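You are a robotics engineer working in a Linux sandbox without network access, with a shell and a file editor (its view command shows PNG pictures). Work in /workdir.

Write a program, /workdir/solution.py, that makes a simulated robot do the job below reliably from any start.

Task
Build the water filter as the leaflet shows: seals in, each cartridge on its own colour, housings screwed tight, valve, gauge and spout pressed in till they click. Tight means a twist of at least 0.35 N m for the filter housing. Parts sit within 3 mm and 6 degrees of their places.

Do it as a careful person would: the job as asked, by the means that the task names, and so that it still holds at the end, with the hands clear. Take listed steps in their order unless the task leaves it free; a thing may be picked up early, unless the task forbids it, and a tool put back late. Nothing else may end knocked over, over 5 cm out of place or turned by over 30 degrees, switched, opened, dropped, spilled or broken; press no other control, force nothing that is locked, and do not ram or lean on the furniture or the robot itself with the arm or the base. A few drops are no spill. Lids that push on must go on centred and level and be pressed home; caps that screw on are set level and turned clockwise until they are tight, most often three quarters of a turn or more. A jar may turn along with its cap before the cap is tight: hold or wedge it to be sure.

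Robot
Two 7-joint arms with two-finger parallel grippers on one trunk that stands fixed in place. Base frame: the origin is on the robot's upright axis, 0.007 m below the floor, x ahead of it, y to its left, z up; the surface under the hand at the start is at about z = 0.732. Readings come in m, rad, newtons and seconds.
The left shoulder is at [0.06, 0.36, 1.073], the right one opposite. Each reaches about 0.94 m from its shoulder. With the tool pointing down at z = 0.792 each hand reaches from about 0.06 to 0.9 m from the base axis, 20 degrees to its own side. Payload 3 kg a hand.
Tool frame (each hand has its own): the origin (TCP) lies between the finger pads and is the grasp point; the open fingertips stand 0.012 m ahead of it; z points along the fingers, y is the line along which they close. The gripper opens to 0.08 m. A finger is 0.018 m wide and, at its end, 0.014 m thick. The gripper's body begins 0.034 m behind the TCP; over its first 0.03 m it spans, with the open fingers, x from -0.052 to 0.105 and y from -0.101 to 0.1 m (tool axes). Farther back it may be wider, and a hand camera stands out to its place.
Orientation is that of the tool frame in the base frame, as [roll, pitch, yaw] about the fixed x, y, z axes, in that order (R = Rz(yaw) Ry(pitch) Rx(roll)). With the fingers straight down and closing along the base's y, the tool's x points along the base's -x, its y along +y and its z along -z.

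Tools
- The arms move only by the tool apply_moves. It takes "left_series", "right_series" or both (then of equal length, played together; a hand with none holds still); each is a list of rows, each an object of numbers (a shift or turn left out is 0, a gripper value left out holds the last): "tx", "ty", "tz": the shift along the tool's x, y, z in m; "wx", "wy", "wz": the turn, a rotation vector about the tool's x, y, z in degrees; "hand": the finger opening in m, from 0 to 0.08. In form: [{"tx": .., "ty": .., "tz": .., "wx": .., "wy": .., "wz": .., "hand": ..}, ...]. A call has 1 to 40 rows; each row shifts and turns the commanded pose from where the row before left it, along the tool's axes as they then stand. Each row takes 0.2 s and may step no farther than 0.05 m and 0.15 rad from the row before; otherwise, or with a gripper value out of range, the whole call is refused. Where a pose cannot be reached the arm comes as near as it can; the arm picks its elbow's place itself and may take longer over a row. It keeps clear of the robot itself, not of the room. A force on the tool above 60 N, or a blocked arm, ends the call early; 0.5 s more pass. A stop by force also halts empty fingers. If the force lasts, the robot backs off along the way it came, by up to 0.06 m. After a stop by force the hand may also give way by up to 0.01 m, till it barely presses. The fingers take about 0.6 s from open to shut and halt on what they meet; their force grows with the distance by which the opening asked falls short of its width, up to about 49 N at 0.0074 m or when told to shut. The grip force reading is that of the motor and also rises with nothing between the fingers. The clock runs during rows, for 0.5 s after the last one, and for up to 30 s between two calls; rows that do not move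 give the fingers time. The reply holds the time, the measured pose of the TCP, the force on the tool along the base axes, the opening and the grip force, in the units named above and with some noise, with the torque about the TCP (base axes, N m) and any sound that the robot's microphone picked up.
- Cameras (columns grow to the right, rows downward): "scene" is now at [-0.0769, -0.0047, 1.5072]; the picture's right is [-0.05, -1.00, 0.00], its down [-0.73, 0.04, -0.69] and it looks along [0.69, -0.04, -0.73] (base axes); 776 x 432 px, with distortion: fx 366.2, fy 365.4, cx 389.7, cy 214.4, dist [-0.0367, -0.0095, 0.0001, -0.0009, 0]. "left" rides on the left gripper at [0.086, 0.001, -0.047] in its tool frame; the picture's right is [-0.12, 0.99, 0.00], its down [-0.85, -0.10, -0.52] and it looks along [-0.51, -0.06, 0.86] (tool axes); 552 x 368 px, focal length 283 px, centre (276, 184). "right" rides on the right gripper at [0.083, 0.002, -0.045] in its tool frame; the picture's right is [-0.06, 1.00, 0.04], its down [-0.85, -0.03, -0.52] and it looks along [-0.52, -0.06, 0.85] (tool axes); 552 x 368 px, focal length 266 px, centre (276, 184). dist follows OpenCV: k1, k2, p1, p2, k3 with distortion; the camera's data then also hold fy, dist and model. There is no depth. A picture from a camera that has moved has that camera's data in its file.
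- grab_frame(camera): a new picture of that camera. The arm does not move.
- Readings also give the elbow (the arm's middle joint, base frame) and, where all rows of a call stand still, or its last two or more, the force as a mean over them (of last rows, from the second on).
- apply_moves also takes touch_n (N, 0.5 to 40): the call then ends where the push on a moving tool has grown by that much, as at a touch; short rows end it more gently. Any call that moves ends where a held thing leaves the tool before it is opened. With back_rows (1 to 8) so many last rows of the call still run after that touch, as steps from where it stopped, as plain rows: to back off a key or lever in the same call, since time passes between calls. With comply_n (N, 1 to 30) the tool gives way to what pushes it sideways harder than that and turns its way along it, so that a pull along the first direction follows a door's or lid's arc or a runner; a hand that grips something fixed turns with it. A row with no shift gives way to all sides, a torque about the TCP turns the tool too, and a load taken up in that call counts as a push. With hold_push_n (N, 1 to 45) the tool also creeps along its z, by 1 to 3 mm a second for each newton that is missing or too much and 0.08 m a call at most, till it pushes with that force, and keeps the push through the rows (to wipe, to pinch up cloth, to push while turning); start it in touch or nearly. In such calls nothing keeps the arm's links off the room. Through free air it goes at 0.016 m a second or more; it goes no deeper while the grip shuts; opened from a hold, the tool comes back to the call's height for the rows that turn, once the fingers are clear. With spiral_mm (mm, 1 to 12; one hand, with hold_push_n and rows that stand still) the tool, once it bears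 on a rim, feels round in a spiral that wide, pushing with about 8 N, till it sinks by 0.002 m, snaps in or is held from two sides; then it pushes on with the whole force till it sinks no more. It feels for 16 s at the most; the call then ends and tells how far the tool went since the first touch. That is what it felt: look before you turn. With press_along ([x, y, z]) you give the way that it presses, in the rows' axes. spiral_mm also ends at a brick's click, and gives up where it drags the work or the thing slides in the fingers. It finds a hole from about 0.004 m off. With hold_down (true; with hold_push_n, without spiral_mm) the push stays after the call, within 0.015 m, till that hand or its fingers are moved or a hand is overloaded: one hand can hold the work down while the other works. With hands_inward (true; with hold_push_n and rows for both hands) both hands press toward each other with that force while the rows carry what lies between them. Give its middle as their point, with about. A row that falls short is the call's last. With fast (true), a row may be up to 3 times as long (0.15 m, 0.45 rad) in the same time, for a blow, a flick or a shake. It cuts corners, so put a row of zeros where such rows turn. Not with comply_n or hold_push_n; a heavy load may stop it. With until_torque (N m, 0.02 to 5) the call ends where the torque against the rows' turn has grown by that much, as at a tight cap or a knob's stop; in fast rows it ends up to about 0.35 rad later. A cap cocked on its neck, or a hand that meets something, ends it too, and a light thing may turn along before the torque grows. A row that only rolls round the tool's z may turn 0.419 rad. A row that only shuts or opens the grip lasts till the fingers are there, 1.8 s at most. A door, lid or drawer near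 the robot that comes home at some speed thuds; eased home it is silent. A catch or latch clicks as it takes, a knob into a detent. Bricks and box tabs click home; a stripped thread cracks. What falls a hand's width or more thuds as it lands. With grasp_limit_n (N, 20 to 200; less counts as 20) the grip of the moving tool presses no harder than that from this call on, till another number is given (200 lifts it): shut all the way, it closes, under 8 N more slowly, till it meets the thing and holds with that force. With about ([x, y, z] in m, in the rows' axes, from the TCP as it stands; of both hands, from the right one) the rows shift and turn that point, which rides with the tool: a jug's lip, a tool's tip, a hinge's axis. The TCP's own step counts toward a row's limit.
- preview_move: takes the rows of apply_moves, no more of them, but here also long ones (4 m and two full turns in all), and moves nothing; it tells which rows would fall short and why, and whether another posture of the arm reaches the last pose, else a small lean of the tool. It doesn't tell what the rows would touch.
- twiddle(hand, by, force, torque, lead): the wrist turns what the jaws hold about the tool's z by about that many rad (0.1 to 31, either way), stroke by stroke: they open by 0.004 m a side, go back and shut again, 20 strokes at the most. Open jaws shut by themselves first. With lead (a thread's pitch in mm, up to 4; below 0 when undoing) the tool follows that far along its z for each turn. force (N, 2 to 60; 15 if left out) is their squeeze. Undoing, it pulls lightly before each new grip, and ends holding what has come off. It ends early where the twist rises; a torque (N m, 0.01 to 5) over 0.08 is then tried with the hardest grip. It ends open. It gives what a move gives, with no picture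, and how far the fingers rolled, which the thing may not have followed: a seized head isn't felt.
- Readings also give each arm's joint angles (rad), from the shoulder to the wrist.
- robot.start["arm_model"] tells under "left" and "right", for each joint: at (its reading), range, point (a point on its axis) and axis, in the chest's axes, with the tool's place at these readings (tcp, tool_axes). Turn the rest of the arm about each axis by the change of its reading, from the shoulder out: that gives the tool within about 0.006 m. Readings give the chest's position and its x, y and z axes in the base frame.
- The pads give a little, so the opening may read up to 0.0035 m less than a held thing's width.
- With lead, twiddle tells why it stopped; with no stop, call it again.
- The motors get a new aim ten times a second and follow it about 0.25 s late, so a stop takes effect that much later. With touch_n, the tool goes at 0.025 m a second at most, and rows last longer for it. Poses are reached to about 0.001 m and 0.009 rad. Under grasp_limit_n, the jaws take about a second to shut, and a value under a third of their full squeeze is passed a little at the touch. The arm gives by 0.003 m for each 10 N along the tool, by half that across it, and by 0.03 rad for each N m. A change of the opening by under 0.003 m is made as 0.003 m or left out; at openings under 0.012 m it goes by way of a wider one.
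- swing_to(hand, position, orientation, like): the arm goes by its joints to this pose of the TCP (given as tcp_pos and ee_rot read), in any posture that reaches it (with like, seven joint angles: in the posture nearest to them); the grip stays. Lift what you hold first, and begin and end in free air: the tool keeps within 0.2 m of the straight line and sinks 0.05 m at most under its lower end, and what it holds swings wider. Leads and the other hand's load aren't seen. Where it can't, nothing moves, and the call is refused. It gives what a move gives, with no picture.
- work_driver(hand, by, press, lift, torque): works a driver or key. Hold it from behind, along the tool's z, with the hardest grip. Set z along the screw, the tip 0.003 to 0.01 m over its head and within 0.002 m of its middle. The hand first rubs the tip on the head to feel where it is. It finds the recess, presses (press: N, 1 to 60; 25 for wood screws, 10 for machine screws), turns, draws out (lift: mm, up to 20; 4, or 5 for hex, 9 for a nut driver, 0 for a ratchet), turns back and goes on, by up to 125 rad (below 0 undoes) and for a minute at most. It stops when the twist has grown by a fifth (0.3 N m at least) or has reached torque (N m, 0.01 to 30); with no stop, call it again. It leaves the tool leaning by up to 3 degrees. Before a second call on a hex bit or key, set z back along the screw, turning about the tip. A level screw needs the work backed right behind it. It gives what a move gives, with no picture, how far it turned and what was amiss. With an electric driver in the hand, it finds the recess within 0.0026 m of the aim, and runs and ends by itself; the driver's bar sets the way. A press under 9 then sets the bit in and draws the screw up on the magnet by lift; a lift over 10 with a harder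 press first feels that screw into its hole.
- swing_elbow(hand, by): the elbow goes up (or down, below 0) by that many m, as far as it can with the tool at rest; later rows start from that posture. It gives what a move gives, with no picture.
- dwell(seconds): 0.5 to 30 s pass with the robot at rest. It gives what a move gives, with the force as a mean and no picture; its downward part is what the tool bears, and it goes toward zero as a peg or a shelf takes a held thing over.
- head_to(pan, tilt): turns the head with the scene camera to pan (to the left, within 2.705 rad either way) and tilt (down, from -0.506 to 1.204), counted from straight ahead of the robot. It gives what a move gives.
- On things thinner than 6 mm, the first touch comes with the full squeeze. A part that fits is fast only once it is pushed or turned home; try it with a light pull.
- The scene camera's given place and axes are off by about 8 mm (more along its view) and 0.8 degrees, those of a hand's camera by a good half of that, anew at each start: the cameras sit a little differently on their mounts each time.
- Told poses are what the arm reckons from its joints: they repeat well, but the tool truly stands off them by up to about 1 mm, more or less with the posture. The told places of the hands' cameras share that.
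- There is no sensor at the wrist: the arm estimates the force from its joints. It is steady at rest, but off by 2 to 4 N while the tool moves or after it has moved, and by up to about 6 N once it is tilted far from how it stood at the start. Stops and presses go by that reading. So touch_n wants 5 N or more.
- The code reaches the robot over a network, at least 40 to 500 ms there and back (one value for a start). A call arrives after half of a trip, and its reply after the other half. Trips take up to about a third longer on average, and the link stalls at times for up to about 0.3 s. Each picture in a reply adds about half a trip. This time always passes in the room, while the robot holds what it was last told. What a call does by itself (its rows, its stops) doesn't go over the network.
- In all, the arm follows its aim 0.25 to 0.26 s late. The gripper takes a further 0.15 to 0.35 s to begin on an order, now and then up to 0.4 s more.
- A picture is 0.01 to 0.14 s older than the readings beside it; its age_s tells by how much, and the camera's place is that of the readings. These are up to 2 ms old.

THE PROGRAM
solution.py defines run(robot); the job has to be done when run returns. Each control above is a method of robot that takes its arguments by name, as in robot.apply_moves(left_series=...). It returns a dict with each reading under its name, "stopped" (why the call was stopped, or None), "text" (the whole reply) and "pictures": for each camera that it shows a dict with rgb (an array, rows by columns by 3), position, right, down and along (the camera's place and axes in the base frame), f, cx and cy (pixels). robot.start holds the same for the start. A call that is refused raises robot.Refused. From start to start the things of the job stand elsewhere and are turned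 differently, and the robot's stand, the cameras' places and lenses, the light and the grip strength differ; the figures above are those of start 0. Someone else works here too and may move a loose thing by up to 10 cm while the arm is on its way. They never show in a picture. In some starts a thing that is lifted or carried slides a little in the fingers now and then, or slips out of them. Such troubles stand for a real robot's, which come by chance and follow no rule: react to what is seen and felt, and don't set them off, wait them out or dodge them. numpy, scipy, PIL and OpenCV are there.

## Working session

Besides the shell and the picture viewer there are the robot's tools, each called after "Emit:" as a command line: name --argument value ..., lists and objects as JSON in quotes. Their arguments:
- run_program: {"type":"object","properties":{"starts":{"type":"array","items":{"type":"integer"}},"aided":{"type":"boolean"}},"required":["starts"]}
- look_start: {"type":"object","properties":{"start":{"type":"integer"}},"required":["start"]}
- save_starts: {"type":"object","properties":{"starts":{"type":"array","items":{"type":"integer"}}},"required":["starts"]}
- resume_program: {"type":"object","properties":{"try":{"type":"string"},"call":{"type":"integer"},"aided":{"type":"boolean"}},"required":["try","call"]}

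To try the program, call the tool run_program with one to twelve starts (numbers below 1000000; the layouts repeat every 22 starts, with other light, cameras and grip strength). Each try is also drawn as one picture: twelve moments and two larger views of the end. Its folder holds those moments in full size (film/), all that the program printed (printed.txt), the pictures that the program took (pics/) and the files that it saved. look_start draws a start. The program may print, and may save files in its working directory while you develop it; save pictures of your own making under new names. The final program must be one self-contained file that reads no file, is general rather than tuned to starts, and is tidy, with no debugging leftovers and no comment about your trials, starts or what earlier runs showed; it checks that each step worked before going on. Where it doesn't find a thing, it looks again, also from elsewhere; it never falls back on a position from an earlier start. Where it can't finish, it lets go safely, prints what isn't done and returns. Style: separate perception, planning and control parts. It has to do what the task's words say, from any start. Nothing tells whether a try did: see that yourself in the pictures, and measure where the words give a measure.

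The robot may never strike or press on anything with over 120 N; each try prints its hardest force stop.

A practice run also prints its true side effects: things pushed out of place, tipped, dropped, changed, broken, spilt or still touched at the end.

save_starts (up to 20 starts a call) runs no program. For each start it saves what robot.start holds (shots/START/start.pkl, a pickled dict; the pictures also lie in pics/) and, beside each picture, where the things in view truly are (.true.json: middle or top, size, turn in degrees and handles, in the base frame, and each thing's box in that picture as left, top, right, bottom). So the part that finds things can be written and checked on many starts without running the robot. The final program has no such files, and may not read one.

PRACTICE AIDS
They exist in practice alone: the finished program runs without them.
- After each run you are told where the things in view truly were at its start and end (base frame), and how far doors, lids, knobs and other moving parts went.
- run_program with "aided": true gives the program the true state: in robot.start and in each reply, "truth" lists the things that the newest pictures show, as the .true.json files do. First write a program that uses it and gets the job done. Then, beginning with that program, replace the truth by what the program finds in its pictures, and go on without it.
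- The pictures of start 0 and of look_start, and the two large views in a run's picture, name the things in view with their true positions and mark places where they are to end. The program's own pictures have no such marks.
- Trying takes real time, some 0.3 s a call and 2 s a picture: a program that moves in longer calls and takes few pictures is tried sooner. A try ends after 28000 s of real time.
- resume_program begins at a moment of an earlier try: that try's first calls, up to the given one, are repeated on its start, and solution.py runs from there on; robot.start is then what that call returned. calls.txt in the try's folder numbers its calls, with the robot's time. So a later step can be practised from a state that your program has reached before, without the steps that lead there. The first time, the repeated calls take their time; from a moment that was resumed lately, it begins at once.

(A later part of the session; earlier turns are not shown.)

View /workdir/dev/b.png

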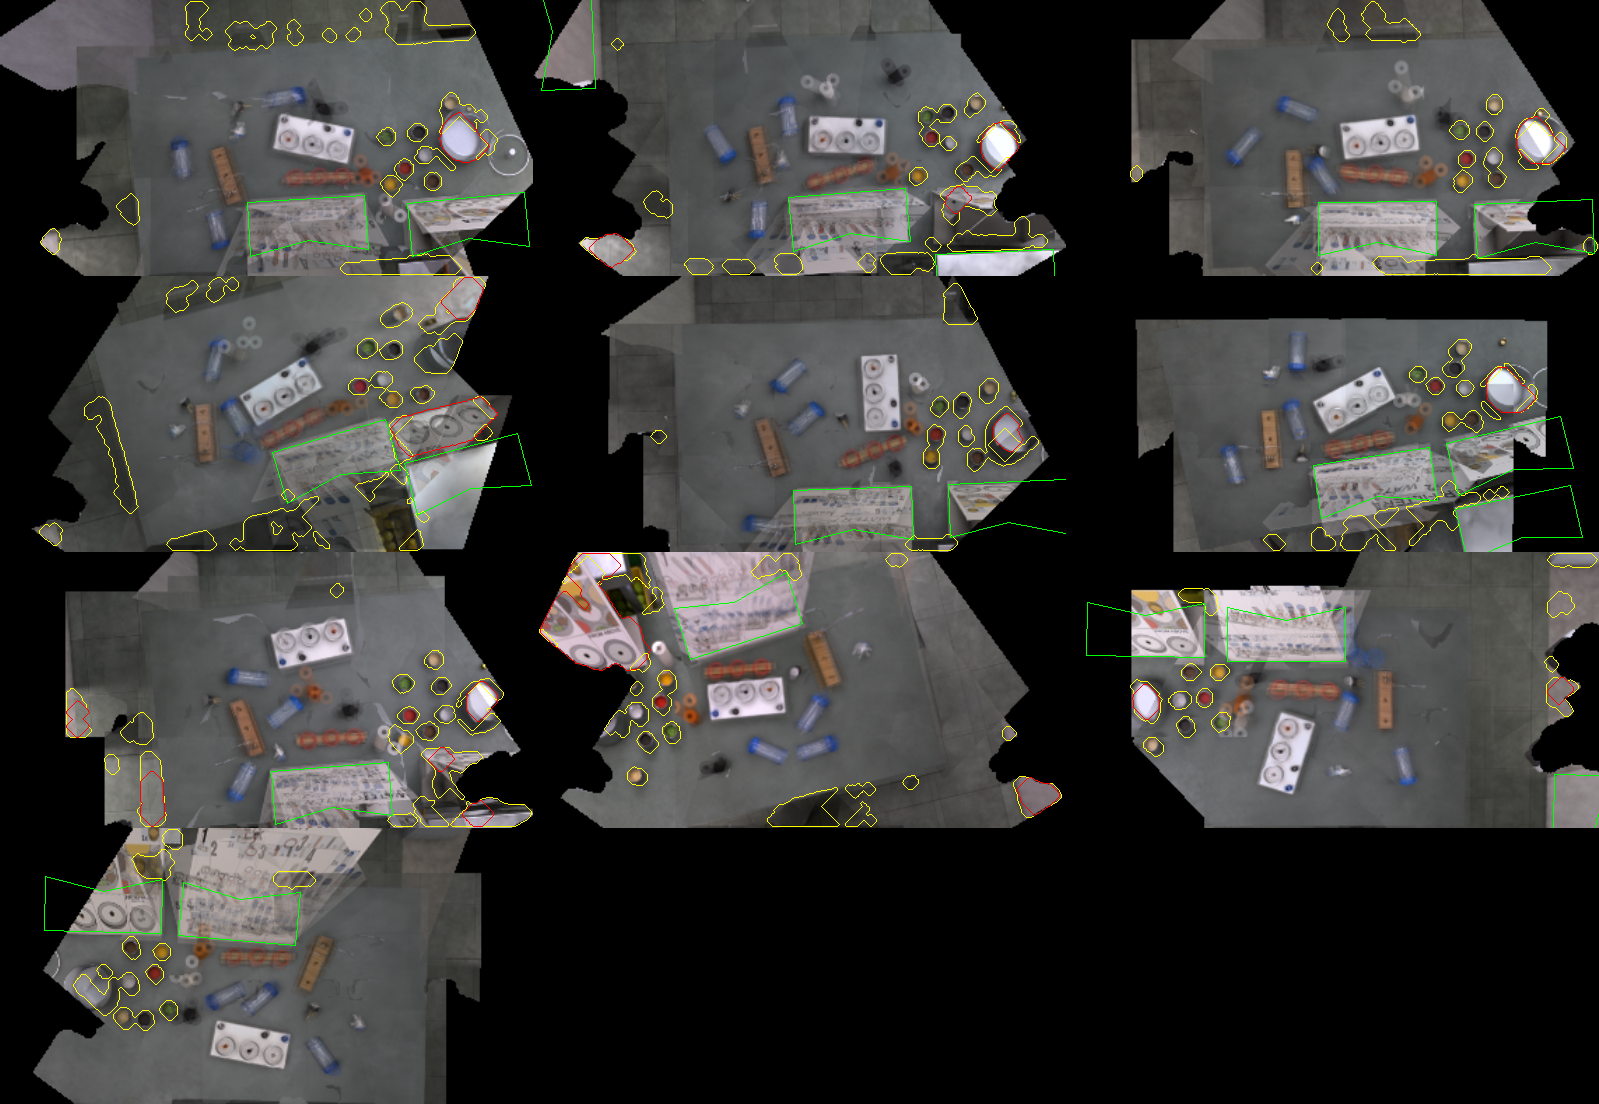

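```bash
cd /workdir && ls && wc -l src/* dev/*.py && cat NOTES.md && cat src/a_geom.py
```

```text
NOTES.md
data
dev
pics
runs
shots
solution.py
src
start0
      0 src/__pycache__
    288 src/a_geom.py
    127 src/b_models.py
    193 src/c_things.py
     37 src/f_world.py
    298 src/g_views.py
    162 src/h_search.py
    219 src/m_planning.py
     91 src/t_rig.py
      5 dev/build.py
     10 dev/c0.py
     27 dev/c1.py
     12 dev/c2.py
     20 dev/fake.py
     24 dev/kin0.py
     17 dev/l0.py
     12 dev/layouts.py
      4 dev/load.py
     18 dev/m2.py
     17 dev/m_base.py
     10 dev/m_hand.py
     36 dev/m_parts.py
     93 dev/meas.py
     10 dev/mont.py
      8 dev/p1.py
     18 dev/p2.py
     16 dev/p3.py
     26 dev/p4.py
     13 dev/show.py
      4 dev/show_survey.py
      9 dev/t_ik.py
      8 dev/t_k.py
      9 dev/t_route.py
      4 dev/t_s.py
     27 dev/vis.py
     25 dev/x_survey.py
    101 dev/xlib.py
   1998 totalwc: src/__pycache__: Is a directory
```

```bash
cd /workdir && cat src/b_models.py src/c_things.py
```

```text
# ======================================================================================
# Models: the robot
# ======================================================================================

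MAX_OPENING = 80 * MM


def ball_grid(xs, ys, zs, radius):
    return mm(*[(x, y, z, radius) for x in xs for y in ys for z in zs])


# In the tool's frame; the finger's y counts outward from the face of its pad.
FINGER_BALLS = np.vstack([ball_grid((-6.5, 6.5), (2.5, 11.5), (9.5, -3.5), 2.5), ball_grid((-2, 2), (7,), (4,), 7),
                          ball_grid((-3, 3), (13,), (-11,), 7), ball_grid((-3, 3), (17,), (-20, -28), 8)])
CAMERA_BALLS = mm((93, 0, -66, 25), (68, 0, -79, 11), (50, 0, -87, 11))
PALM_BALLS = np.vstack([ball_grid((-9, 9), np.linspace(-92, 92, 11), (-46,), 13),
                        ball_grid((0,), np.linspace(-80, 80, 7), (-68, -93), 26),
                        ball_grid((-42,), (-6, 6), (-55, -73), 14), ball_grid((-22, 22), (-22, 22), (-124,), 20),
                        ball_grid((0,), (-70, 70), (-133,), 27), ball_grid((0,), (0,), (-100,), 34),
                        ball_grid((0,), (0,), (-150, -180, -210, -240), 52)])
TRUNK_BALLS = np.vstack([ball_grid((0,), (-120, 120), (700, 850, 1000), 170), ball_grid((-50,), (0,), (1250, 1450), 150)])


def finger_balls(opening):
    """Both fingers' balls in the tool's frame, for one opening or an array of them."""
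    one = FINGER_BALLS + np.asarray(opening)[..., None, None] * np.array([0, 0.5, 0, 0])
    return np.concatenate([one, one * (1, -1, 1, 1)], -2)


def hand_balls(opening):
    fingers = finger_balls(opening)
    rigid = np.vstack([PALM_BALLS, CAMERA_BALLS])
    return np.concatenate([fingers, np.broadcast_to(rigid, fingers.shape[:-2] + rigid.shape)], -2)


class Arm:
    """Kinematics of one arm, as a product of turns about its joints' axes."""

    SWIVELS = np.array([0, 4, -4, 10, -10, 18, -18, 28, -28, 40, -40, 55, -55, 75, -75, 100, -100, 135, -135, 180]) * DEG
    LEVERS = np.array([0.75, 0.75, 0.5, 0.55, 0.25, 0.25, 0.12])
    STRAIGHT_ELBOW = 0.47

    def __init__(self, start, hand):
        model = start["arm_model"][hand]
        chest = pose_from_axes(start["chest position"], start["chest axes"])
        self.zero, self.limits = np.array(model["at"]), np.array(model["range"])
        self.points, self.axes = apply(chest, model["point"]), unit(np.array(model["axis"]) @ chest[:3, :3].T)
        self.zero_tool = chest @ pose_from_axes(model["tcp"], model["tool_axes"])
        self.shoulder, elbow, wrist = self.points[[1, 3, 5]]
        forearm = self.axes[4] * np.sign(self.axes[4] @ (wrist - elbow))
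        upper = self.points[2] - self.shoulder
        self.links = [(1, self.shoulder + share * upper, 0.085) for share in (0, 0.3, 0.6)]
        self.links += [(2, self.shoulder + 0.85 * upper, 0.075)]
        self.links += [(2, elbow + side * self.axes[3], 0.075) for side in (-0.055, 0.055)]
        self.links += [(3, wrist - back * forearm, 0.072) for back in (0.33, 0.28, 0.22)]
        self.links += [(4, wrist - back * forearm + side * self.axes[5], radius)
                       for back, radius in ((0.16, 0.045), (0.11, 0.04), (0.06, 0.04), (0, 0.06)) for side in (-0.075, 0.075)]
        self.links += [(5, wrist, 0.062)]

    def frames(self, joints):
        """How each link has moved from the model's posture."""
        frame, result = np.eye(4), []
        for axis, point, angle in zip(self.axes, self.points, np.moveaxis(joints - self.zero, -1, 0)):
            axes = about(axis, angle)
            frame = frame @ pose(point - axes @ point, axes)
            result.append(frame)
        return result

    def tool(self, joints):
        return self.frames(joints)[-1] @ self.zero_tool

    def shape(self, joints):
        """The tool's pose and the balls of the links."""
        frames = self.frames(joints)
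        balls = [carried(frames[link], np.array([[*point, radius]])) for link, point, radius in self.links]
        return frames[-1] @ self.zero_tool, np.concatenate(balls, -2)

    def turn_pair(self, first, u, v):
        """Both pairs of angles by which two neighbouring joints bring u onto v; NaN where there are none."""
        a, b = self.axes[first], self.axes[first + 1]
        rest = (u * u).sum(-1) - (v @ a) ** 2 - (u @ b) ** 2
        across = np.sqrt(np.where(rest > -1e-6, np.maximum(rest, 0), np.nan))[..., None] * np.cross(a, b)
        middle = (v @ a)[..., None] * a + (u @ b)[..., None] * b + np.stack([across, -across])
        return angle_about(a, middle, v), angle_about(b, u, middle)

    def solve(self, tools):
        """Postures for a stack of poses: one for each swivel of the elbow and each branch, NaN where none exists."""
        axes, points = self.axes, self.points
        moves = tools @ inverse(self.zero_tool)
        shoulder = apply(inverse(moves), self.shoulder[None])[:, 0] - points[6]
        roll = angle_about(axes[6], shoulder, points[5] - points[6])[:, None] + self.SWIVELS
        seen = (about(axes[6], roll) @ shoulder[:, None, :, None])[..., 0] + points[6] - points[5]
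        upper, fore = self.shoulder - points[3], points[5] - points[3]
        cosine = (upper @ upper + fore @ fore - (seen * seen).sum(-1)) / (2 * norm(upper) * norm(fore))
        bent = angle_about(axes[3], fore, upper)
        elbow = bent - np.sign(bent) * np.arccos(np.where(np.abs(cosine) < 1, cosine, np.nan))
        twist, bend = self.turn_pair(4, seen, about(axes[3], -elbow) @ upper - fore)
        result = np.full((2,) + twist.shape + (7,), np.nan)
        index = np.nonzero(np.isfinite(twist))
        outer = [elbow[index[1:]], twist[index], bend[index], roll[index[1:]]]
        inner = moves[index[1], :3, :3]
        for axis, angle in zip(axes[:2:-1], outer[::-1]):
            inner = inner @ about(axis, -angle)
        pan, lift = self.inner_pair(inner @ axes[2])
        swivel = angle_about(axes[2], axes[3],
                             (about(axes[1], -lift) @ about(axes[0], -pan) @ (inner @ axes[3])[..., None])[..., 0])
        result[(slice(None),) + index] = np.stack(np.broadcast_arrays(pan, lift, swivel, *outer), -1)
        middle = self.limits.mean(1)
        result = middle + wrap(result + self.zero - middle)
        return np.moveaxis(result, 2, 0).reshape(len(tools), -1, 7)

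    def inner_pair(self, upper_arm):
        return self.turn_pair(0, np.broadcast_to(self.axes[2], upper_arm.shape), upper_arm)

    def strain(self, joints):
        """How awkward postures are; infinite at the joints' limits and for a straight arm."""
        room = np.minimum(joints - self.limits[:, 0], self.limits[:, 1] - joints)
        room[..., 3] = np.minimum(room[..., 3], joints[..., 3] - self.STRAIGHT_ELBOW)
        cost = 0.2 * joints[..., 0] ** 2 + 0.25 * joints[..., 2] ** 2 + 0.12 * joints[..., 4] ** 2
        cost += 12 * (np.maximum(0.5 - room, 0) ** 2).sum(-1)
        return np.where(room.min(-1) > 0.14, cost, np.inf)

    def travel(self, a, b):
        """About how far the arm's farthest point goes between two postures."""
        return norm((a - b) * self.LEVERS)


# ======================================================================================
# Models: the things
# ======================================================================================

DOWN = np.diag([-1.0, 1.0, -1.0, 1.0])

# Red, green and blue as multiples of the table's.
PALETTE = {"table": (1, 1, 1), "white": (2.1, 2.05, 2.1), "black": (0.35, 0.35, 0.35), "blue": (0.55, 0.85, 1.55),
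           "red": (1.4, 0.6, 0.6), "orange": (1.7, 1.0, 0.5), "wood": (1.5, 1.15, 0.88), "brass": (1.35, 1.05, 0.55),
           "paper": (1.8, 1.75, 1.75), "clear": (1, 1, 1), "metal": (1, 1, 1)}
COLOURS, TONES = list(PALETTE), np.array(list(PALETTE.values()))


def post(z0, z1, radius, colour, x=0, y=0, bore=0, rims=(-1, 1)):
    """An upright cylinder, given in millimetres."""
    return Cylinder(mm(x, y, z0), mm(x, y, z1), radius * MM, colour, bore * MM, rims)


def lying(tilt, height, roll=0.0):
    """The pose of a thing that lies with its axis tipped towards +x and its origin at the given height."""
    return pose(height * EZ) @ turned(EY, tilt) @ turned(EZ, roll)


@dataclass
class Grasp:
    frame: np.ndarray
    width: float
    opening: float
    cost: float = 0.0


def grasps_at(point, width, turns, tilts, backs=(0,), cost=0.0, play=9):
    """Grasps whose fingers close level round a point; in millimetres and degrees.

    At no turn they close along y. A tilt leans the hand away from the thing's z axis, and a back draws it off the point.
    """
    return [Grasp(backed(pose(mm(*point)) @ turned(EZ, turn * DEG) @ turned(EY, tilt * DEG) @ DOWN, back * MM),
                  width * MM, min((width + 2 * play) * MM, MAX_OPENING), cost + 0.1 * abs(tilt * DEG) + 0.04 * abs(back))
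            for turn, tilt, back in itertools.product(turns, tilts, backs)]


def both_ways(*values):
    return sorted({sign * value for value in values for sign in (-1, 1)})


def wall_grasps():
    """Pinches on a seal's wall, with the lowest corner of the fingers level with its underside."""
    result = []
    for side, tilt in itertools.product((-1, 1), np.array(both_ways(0, 12, 24, 36)) * DEG):
        corner = 7 * np.tanh(tilt / (15 * DEG))
        height = 0.4 + (9 - abs(corner)) * abs(np.sin(tilt))
        frame = pose(mm(0, side * 25.5, height)) @ turned(EY, tilt) @ DOWN @ pose(mm(corner, 0, -12))
        result.append(Grasp(frame, 6 * MM, 16 * MM, 4 * tilt ** 2))
    return result


@dataclass(eq=False)
class Kind:
    """What a thing looks like, how it may rest on the table and how it may be held. Its origin is at its foot."""
    name: str
    solids: list
    rests: list
    holds: list = field(default_factory=list)
    round: bool = False
    usual: int = 2
    bulk: list = field(default_factory=list)

    def __post_init__(self):
        self.rests = [shifted(rest, -apply(rest, self.middle) * (1, 1, 0)) for rest in self.rests]

    @cached_property
    def balls(self):
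        return np.vstack([solid.balls() for solid in self.solids])

    @cached_property
    def middle(self):
        return (self.balls[:, :3].min(0) + self.balls[:, :3].max(0)) / 2

    @cached_property
    def corners(self):
        points, radii = self.balls[:, :3], self.balls[:, 3:]
        return np.array(list(itertools.product(*zip((points - radii).min(0), (points + radii).max(0)))))

    @cached_property
    def reach(self):
        return (norm(self.balls[:, :3] - self.middle) + 1.5 * self.balls[:, 3]).max()

    @cached_property
    def grain(self):
        """How finely it has to be searched for."""
        return max(2.5 * MM, self.reach / 28)

    def distance(self, points):
        return np.min([solid.distance(points) for solid in self.solids + self.bulk], axis=0)

    def room(self, balls):
        return (self.distance(balls[..., :3]) - balls[..., 3]).min(-1)

    @cached_property
    def grasps(self):
        """The holds at which nothing but the pads touches the thing."""
        return [grasp for grasp in self.holds
                if self.room(carried(grasp.frame, finger_balls(grasp.width + 3 * MM))) > -1.2 * MM
                and self.room(carried(grasp.frame, np.vstack([PALM_BALLS, CAMERA_BALLS]))) > 3 * MM]

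    def spins(self, frame, count=24):
        """All poses that mean the same for this kind."""
        return frame @ turned(EZ, circle(count if self.round else 1))


SOCKETS = {"white": mm(-86, 22, 0), "black": mm(0, 22, 0), "orange": mm(86, 22, 0)}
PORTS = {"valve": mm(-115, -44, 0), "gauge": mm(-43, -44, 0), "spout": mm(115, -44, 0)}
SOCKET_FLOOR, COLLAR_TOP, PORT_TOP, PORT_FLOOR = mm(28, 41, 44, 27)
THREAD_START, THREAD_END, THREAD_PITCH = mm(38, 32, 3)
REST_TOP, SEAL_HEIGHT, HOUSING_HEIGHT = mm(14, 4, 128)


def base_solids():
    solids = [Box(mm(-135, -64, 3), mm(135, 64, 25), "white")]
    for colour, (x, y, _) in SOCKETS.items():
        solids += [post(25, 41, 36, "white", x / MM, y / MM, bore=29.3, rims=(1,)), post(25, 47, 6, colour, x / MM, y / MM)]
    return solids + [post(25, 43, 10.5, colour, x / MM, y / MM, bore=5)
                     for colour, (x, y, _) in zip(("blue", "black", "metal"), PORTS.values())]


def spout_solids():
    bend = [mm(30 - 30 * np.cos(angle), 0, 121.5 + 30 * np.sin(angle)) for angle in np.linspace(0, np.pi, 9)]
    line = [mm(0, 0, 48), *bend, mm(60, 0, 113)]
    return ([post(0, 18, 4.75, "metal"), post(18, 48, 9, "metal")]
            + [Cylinder(a, b, 4.5 * MM, "metal", rims=()) for a, b in zip(line, line[1:])])


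def cartridge_kind(colour):
    tilts = both_ways(0, 15, 30, 45, 60, 90)
    return Kind(f"{colour} cartridge", [post(0, 100, 19.5, colour, bore=7)], [np.eye(4), lying(np.pi / 2, 19.5 * MM)],
                grasps_at((0, 0, 86), 39, (0,), tilts, play=12) + grasps_at((0, 0, 60), 39, (0,), tilts, cost=0.3, play=12)
                + grasps_at((0, 0, 35), 39, (0,), tilts, cost=0.5, play=12), round=True, usual=1)


ALL_ROUND = range(0, 360, 15)
STEM_GRASPS = grasps_at((0, 0, 7), 9.5, range(0, 360, 30), both_ways(90, 135) + [180], backs=(3,), cost=0.3, play=7)
HOUSING_TILTS = both_ways(0, 15, 30, 45, 60, 75, 90)

BASE = Kind("base", base_solids(), [np.eye(4)],
            grasps_at((0, 22, 44), 72, [turn + flip for turn in both_ways(0, 15, 30, 45) for flip in (0, 180)],
                      both_ways(0, 12, 24, 36)))
SEAL = Kind("seal", [post(0, 4, 28.5, "red", bore=22.5)], [pose(REST_TOP * EZ), np.eye(4)], wall_grasps(), round=True)
CARTRIDGES = {colour: cartridge_kind(colour) for colour in SOCKETS}
HOUSING = Kind("housing", [post(108, 128, 29, "blue"), post(12, 15, 28.7, "blue", bore=27.5), post(0, 108, 28.5, "clear", rims=(-1,))],
               [lying(np.pi / 2, 28.7 * MM), np.eye(4), lying(np.pi, HOUSING_HEIGHT)],
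               grasps_at((0, 0, 119), 58, (0,), HOUSING_TILTS, play=11)
               + [grasp for height in (97, 75, 50) for grasp in
                  grasps_at((0, 0, height), 57.4, (0,), both_ways(75, 90), backs=(2, 7), cost=0.2, play=11)], round=True)
VALVE = Kind("valve", [post(0, 18, 4.75, "white"), post(18, 45, 9, "white"), Box(mm(-16, -3.5, 46), mm(7, 3.5, 53), "blue"),
                       Cylinder(mm(-24, 0, 35), mm(-7, 0, 35), 5.5 * MM, "white", rims=(-1,))],
             [lying(np.pi / 2, 9 * MM, side * np.pi / 2) for side in (-1, 1)] + [lying(np.pi / 2, 9 * MM)],
             grasps_at((0, 0, 33), 18, (0, 180), both_ways(0, 20, 35, 50, 65, 90), backs=(3, 8))
             + grasps_at((-7.5, 0, 35), 33, (90, 270), both_ways(0, 20, 35, 50, 65, 90), backs=(2, 5, 8), cost=0.1, play=7)
             + STEM_GRASPS + grasps_at((0, 0, 7), 9.5, (90, 270), both_ways(90), backs=(5,), cost=0.3, play=7))
GAUGE = Kind("gauge", [post(25, 43, 17, "black"), post(43, 43.5, 15.3, "white", rims=(1,)), post(0, 18, 4.75, "brass"),
                       post(18, 25, 7.6, "brass")],
             [lying(66 * DEG, 4.3 * MM), lying(np.pi / 2, 17 * MM), lying(np.pi, 43.5 * MM)],
             grasps_at((0, 0, 35), 34, ALL_ROUND, both_ways(0, 20, 35, 50, 70, 90), backs=(3,)) + STEM_GRASPS)
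SPOUT = Kind("spout", spout_solids(), [lying(np.pi / 2, 8 * MM, side * np.pi / 2) for side in (-1, 1)],
             grasps_at((0, 0, 127), 9, (0, 180), both_ways(0, 15, 30, 45))
             + grasps_at((0, 0, 110), 9, (0, 180), (-90, -75, -60, 60, 75, 90), cost=0.2)
             + grasps_at((0, 0, 34), 18, range(0, 360, 30), both_ways(75, 90, 110), backs=(5,), cost=0.2))
BLOCK = Kind("block", [Box(mm(-22, -100, 4), mm(22, 100, 22), "wood"), Box(mm(-30, -100, 0), mm(30, 100, 4), "wood")], [np.eye(4)])
SPOUT_IN_BLOCK = pose(mm(0, 70, 4)) @ turned(EY, 3 * DEG)
REST = Kind("rest", [Box(mm(-125, -12.5, 0), mm(125, 12.5, 14), "wood")], [np.eye(4)])
BOARD = pose(mm(0, -96, 1)) @ turned(EX, -29.5 * DEG)
LEAFLET = Kind("leaflet", [Box(mm(-210, 0, 0), mm(210, 2, 303), "paper", BOARD),
                           Box(mm(-210, -94, 0), mm(210, 96, 2), "paper")], [np.eye(4)],
               bulk=[Box(mm(-140, -30, 0), mm(140, 0, 240), "paper", pose(mm(0, 96, 0)) @ turned(EX, 10 * DEG))])
UNSEEN = Kind("space not yet seen", [Box((0.22, -0.9, 0), (1.4, 0.9, 0.29), "clear")], [np.eye(4)])


@dataclass(eq=False)
class Thing:
    kind: Kind
    pose: np.ndarray

    @property
    def middle(self):
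        return apply(self.pose, self.kind.middle)

    def overlaps(self, thing):
        if thing.kind is self.kind and norm(thing.middle - self.middle) < 0.65 * self.kind.reach:
            return True
        balls = carried(inverse(thing.pose) @ self.pose, self.kind.balls)
        return np.mean(thing.kind.distance(balls[:, :3]) < np.maximum(balls[:, 3] - 8 * MM, 0.5 * MM)) > 0.12
```

```bash
cd /workdir && cat src/a_geom.py src/f_world.py
```

```text
"""Builds the water filter: seals, cartridges, housings, then valve, gauge and spout.

The file has five parts: geometry, models, perception, planning and control.
Lengths are in metres and angles in radians. A pose is a 4 x 4 matrix; most helpers also take stacks of them.
"""
import heapq
import itertools
from dataclasses import dataclass, field
from functools import cache, cached_property

import cv2
import numpy as np
from scipy import ndimage
from scipy.spatial.transform import Rotation

# ======================================================================================
# Geometry
# ======================================================================================

EX, EY, EZ = np.eye(3)
MM = 0.001
DEG = np.pi / 180
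HANDS = ("left", "right")


def mm(*values):
    return np.array(values, float) * MM


def norm(v):
    return np.sqrt(np.einsum("...i,...i", v, v))


def unit(v):
    v = np.asarray(v, float)
    return v / np.maximum(norm(v), 1e-12)[..., None]


def wrap(angle):
    return (angle + np.pi) % (2 * np.pi) - np.pi


def circle(count):
    return np.arange(count) * 2 * np.pi / count


def other(hand):
    return HANDS[1 - HANDS.index(hand)]


def rotation(vector):
    vector = np.array(vector, float)
    return Rotation.from_rotvec(vector.reshape(-1, 3)).as_matrix().reshape(vector.shape + (3,))


def rotvec(matrix):
    return Rotation.from_matrix(np.array(matrix)).as_rotvec()


def about(axis, angles):
    """Rotation matrices about one unit axis."""
    cross = np.cross(np.eye(3), axis)
    angles = np.asarray(angles, float)[..., None, None]
    return np.eye(3) + np.sin(angles) * cross + (1 - np.cos(angles)) * (cross @ cross)


def pose(position=(0, 0, 0), axes=np.eye(3)):
    position = np.asarray(position, float)
    result = np.zeros(np.broadcast_shapes(position.shape[:-1], axes.shape[:-2]) + (4, 4))
    result[..., :3, :3], result[..., :3, 3], result[..., 3, 3] = axes, position, 1
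    return result


def pose_from_axes(position, axes):
    """A pose from a position and three roughly orthogonal unit axes."""
    return pose(position, Rotation.from_matrix(np.transpose(axes)).as_matrix())


def turned(axis, angles):
    return pose(axes=about(axis, angles))


def flat_pose(x, y, z, yaw=0.0):
    return pose(np.stack(np.broadcast_arrays(x, y, z), -1), about(EZ, yaw))


def shifted(frame, offset):
    return pose(offset) @ frame


def backed(tool, distance):
    """The tool's pose drawn back along its fingers."""
    return tool @ pose(-distance * EZ)


def place(frame):
    return frame[..., :3, 3]


def inverse(frame):
    axes = np.swapaxes(frame[..., :3, :3], -1, -2)
    return pose(-np.einsum("...ij,...j->...i", axes, place(frame)), axes)


def apply(frame, points):
    """Points carried by a pose; a stack of poses gives one set of points for each."""
    moved = np.asarray(points) @ np.swapaxes(frame[..., :3, :3], -1, -2)
    return moved + (place(frame) if frame.ndim == 2 else place(frame)[..., None, :])


def axes_along(z):
    """Right-handed axes with the given z."""
    z = unit(z)
    x = unit(np.cross(np.where(np.abs(z[..., 1:2]) < 0.9, EY, EX), z))
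    return np.stack([x, np.cross(z, x), z], -1)


def heading(angle):
    return np.stack([np.cos(angle), np.sin(angle), np.zeros_like(angle)], -1)


def bearing(vector):
    return np.arctan2(vector[..., 1], vector[..., 0])


def angle_between(a, b):
    return np.arccos(np.clip(np.einsum("...i,...i", unit(a), unit(b)), -1, 1))


def angle_about(axis, u, v):
    """The turn about the axis that brings u over v."""
    return np.arctan2(np.cross(u, v) @ axis, np.einsum("...i,...i", u, v) - (u @ axis) * (v @ axis))


def blend(a, b, share):
    """The poses that lie the given shares of the way from a to b."""
    share = np.asarray(share, float)[..., None]
    axes = rotation(share * rotvec(b[:3, :3] @ a[:3, :3].T)) @ a[:3, :3]
    return pose(place(a) + share * (place(b) - place(a)), axes)


def gap(a, b):
    """Distance and angle between two poses."""
    return norm(place(a) - place(b)), norm(rotvec(np.swapaxes(a[..., :3, :3], -1, -2) @ b[..., :3, :3]))


def slab(origin, direction, half):
    """Ray parameters at which rays enter and leave the space between -half and half."""
    direction = np.where(np.abs(direction) < 1e-12, 1e-12, direction)
    a, b = (-half - origin) / direction, (half - origin) / direction
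    return np.minimum(a, b), np.maximum(a, b)


def pipe(origin, direction, radius):
    """Ray parameters at which rays enter and leave an endless cylinder round z."""
    a = np.maximum((direction[..., :2] ** 2).sum(-1), 1e-12)
    b = (origin[..., :2] * direction[..., :2]).sum(-1)
    root = b * b - a * ((origin[..., :2] ** 2).sum(-1) - radius ** 2)
    span = np.sqrt(np.maximum(root, 0))
    return np.where(root > 0, (-b - span) / a, np.inf), np.where(root > 0, (-b + span) / a, -np.inf)


def spread(half, spacing):
    """Evenly spaced values from -half to half."""
    return np.linspace(-half, half, int(np.ceil(2 * half / spacing - 1e-9)) + 1)


def centres(half, step):
    """Middles of the equal pieces, about a step long, into which -half .. half is cut."""
    count = max(1, int(2 * half / step))
    return ((np.arange(count) + 0.5) / count * 2 - 1) * half


class Solid:
    """A simple body with its own frame and a colour's name. Balls are rows of x, y, z and radius."""

    def __init__(self, frame, colour):
        self.frame, self.local, self.colour = frame, inverse(frame), colour

    def first_hit(self, origin, direction):
        """Ray parameter of the first hit, or infinity."""
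        return self.hit(apply(self.local, origin), direction @ self.local[:3, :3].T)

    def distance(self, points):
        return self.local_distance(apply(self.local, points))

    def contour(self, eye, step):
        """Points and tangents of the edges and outlines that may show from the eye."""
        points, tangents = self.local_contour(apply(self.local, eye), step)
        return apply(self.frame, points), tangents @ self.frame[:3, :3].T

    def balls(self):
        """Balls that roughly fill the body."""
        points, radius = self.local_balls()
        return np.column_stack([apply(self.frame, points), np.full(len(points), radius)])


class Cylinder(Solid):
    def __init__(self, start, end, radius, colour, bore=0.0, rims=(-1, 1)):
        start, end = np.asarray(start, float), np.asarray(end, float)
        super().__init__(pose((start + end) / 2, axes_along(end - start)), colour)
        self.half, self.radius, self.bore, self.rims = norm(end - start) / 2, radius, bore, rims

    def hit(self, origin, direction):
        near, far = pipe(origin, direction, self.radius)
        low, high = slab(origin[..., 2], direction[..., 2], self.half)
        near, far = np.maximum(np.maximum(near, low), 0), np.minimum(far, high)
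        if self.bore:
            enter, leave = pipe(origin, direction, self.bore)
            near = np.where((enter <= near) & (near < leave), leave, near)
        return np.where(near < far, near, np.inf)

    def local_distance(self, points):
        out = np.hypot(points[..., 0], points[..., 1])
        radial = np.maximum(out - self.radius, self.bore - out) if self.bore else out - self.radius
        axial = np.abs(points[..., 2]) - self.half
        return np.hypot(np.maximum(radial, 0), np.maximum(axial, 0)) + np.minimum(np.maximum(radial, axial), 0)

    def local_contour(self, eye, step):
        points, tangents = [np.zeros((0, 3))], [np.zeros((0, 3))]
        for radius, side in itertools.product(filter(None, (self.radius, self.bore)), self.rims):
            angles = circle(max(8, int(2 * np.pi * radius / step)))
            points.append(radius * heading(angles) + side * self.half * EZ)
            tangents.append(heading(angles + np.pi / 2))
        out = np.hypot(eye[0], eye[1])
        for side in (-1, 1) if out > self.radius else ():
            edge = self.radius * heading(bearing(eye) + side * np.arccos(self.radius / out))
            points.append(edge + centres(self.half, step)[:, None] * EZ)
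            tangents.append(np.tile(EZ, (len(points[-1]), 1)))
        return np.vstack(points), np.vstack(tangents)

    def local_balls(self):
        radius = min(self.radius, max(self.half, 4 * MM))
        ring = (self.radius - radius) * heading(circle(8 if self.radius > radius else 1))
        heights = spread(max(self.half - 0.6 * radius, 0), max(radius, 10 * MM))
        return (ring + heights[:, None, None] * EZ).reshape(-1, 3), radius


class Box(Solid):
    def __init__(self, low, high, colour, frame=np.eye(4)):
        low, high = np.asarray(low, float), np.asarray(high, float)
        super().__init__(frame @ pose((low + high) / 2), colour)
        self.half = np.abs(high - low) / 2

    def hit(self, origin, direction):
        near, far = slab(origin, direction, self.half)
        near, far = np.maximum(near.max(-1), 0), far.min(-1)
        return np.where(near < far, near, np.inf)

    def local_distance(self, points):
        out = np.abs(points) - self.half
        return norm(np.maximum(out, 0)) + np.minimum(out.max(-1), 0)

    def local_contour(self, eye, step):
        points, tangents = [], []
        for axis, a, b in itertools.product(range(3), (-1, 1), (-1, 1)):
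            along, first, second = np.roll(np.eye(3), -axis, axis=0)
            points.append((a * first + b * second) * self.half + centres(self.half[axis], step)[:, None] * along)
            tangents.append(np.tile(along, (len(points[-1]), 1)))
        return np.vstack(points), np.vstack(tangents)

    def local_balls(self):
        radius = self.half.min()
        lines = [spread(half - radius, max(2 * radius, 10 * MM, half / 5)) for half in self.half]
        return np.array(list(itertools.product(*lines))), radius


def carried(frame, balls):
    """Balls carried by a pose or a stack of poses."""
    points = apply(frame, balls[..., :3])
    return np.concatenate([points, np.broadcast_to(balls[..., 3:], points.shape[:-1] + (1,))], -1)


def ball_gap(a, b):
    """Least gap between two sets of balls; either may be a stack of sets."""
    square = (a[..., :3] ** 2).sum(-1)[..., None] + (b[..., :3] ** 2).sum(-1)[..., None, :]
    square -= 2 * a[..., :3] @ np.swapaxes(b[..., :3], -1, -2)
    return (np.sqrt(np.maximum(square, 0)) - a[..., 3:] - b[..., None, :, 3]).min((-1, -2))


def hidden_by_balls(eye, points, balls):
    """Tells for each point whether a ball lies between it and the eye (one eye, or one for each point)."""
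    ray = points - eye
    length = norm(ray)[..., None]
    to_ball = balls[:, :3] - np.asarray(eye)[..., None, :]
    along = np.clip((to_ball @ ray[..., None])[..., 0] / length, 0, length)
    return ((to_ball ** 2).sum(-1) - 2 * along * (to_ball @ ray[..., None])[..., 0] / length + along ** 2
            < balls[:, 3] ** 2).any(-1)


class World:
    """What is known of the table and the things on it."""

    def __init__(self, table):
        self.table, self.things, self.clutter = table, [], None

    def all_of(self, *kinds):
        return [thing for thing in self.things if thing.kind in kinds]

    def ground_distance(self, points):
        """Distance from the table and from the low things on it that have no model."""
        height = points[..., 2] - self.table
        return height if self.clutter is None else self.clutter.distance(points, height)

    def visible(self, points, eyes, balls, slack):
        """Tells for each point whether nothing known hides it from its eye; slack is the depth to which it may lie in a body."""
        depth, _ = cast(self.things, eyes, points - eyes)
        return (depth > 1 - slack / norm(points - eyes)) & ~hidden_by_balls(eyes, points, balls)


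def cast(things, eyes, rays):
    """For each ray the parameter at which it meets the first opaque solid, and the number of that solid's colour."""
    eyes, along = np.broadcast_to(eyes, rays.shape), unit(rays)
    depth, colour = np.full(len(rays), np.inf), np.zeros(len(rays), int)
    for thing in things:
        offset = thing.middle - eyes
        near = np.nonzero((offset * offset).sum(1) - (offset * along).sum(1) ** 2 < thing.kind.reach ** 2)[0]
        local = inverse(thing.pose)
        origin, ray = apply(local, eyes[near]), rays[near] @ local[:3, :3].T
        for solid in thing.kind.solids if len(near) else ():
            if solid.colour != "clear":
                hit = solid.first_hit(origin, ray)
                first = hit < depth[near]
                depth[near[first]], colour[near[first]] = hit[first], COLOURS.index(solid.colour)
    return depth, colour
```

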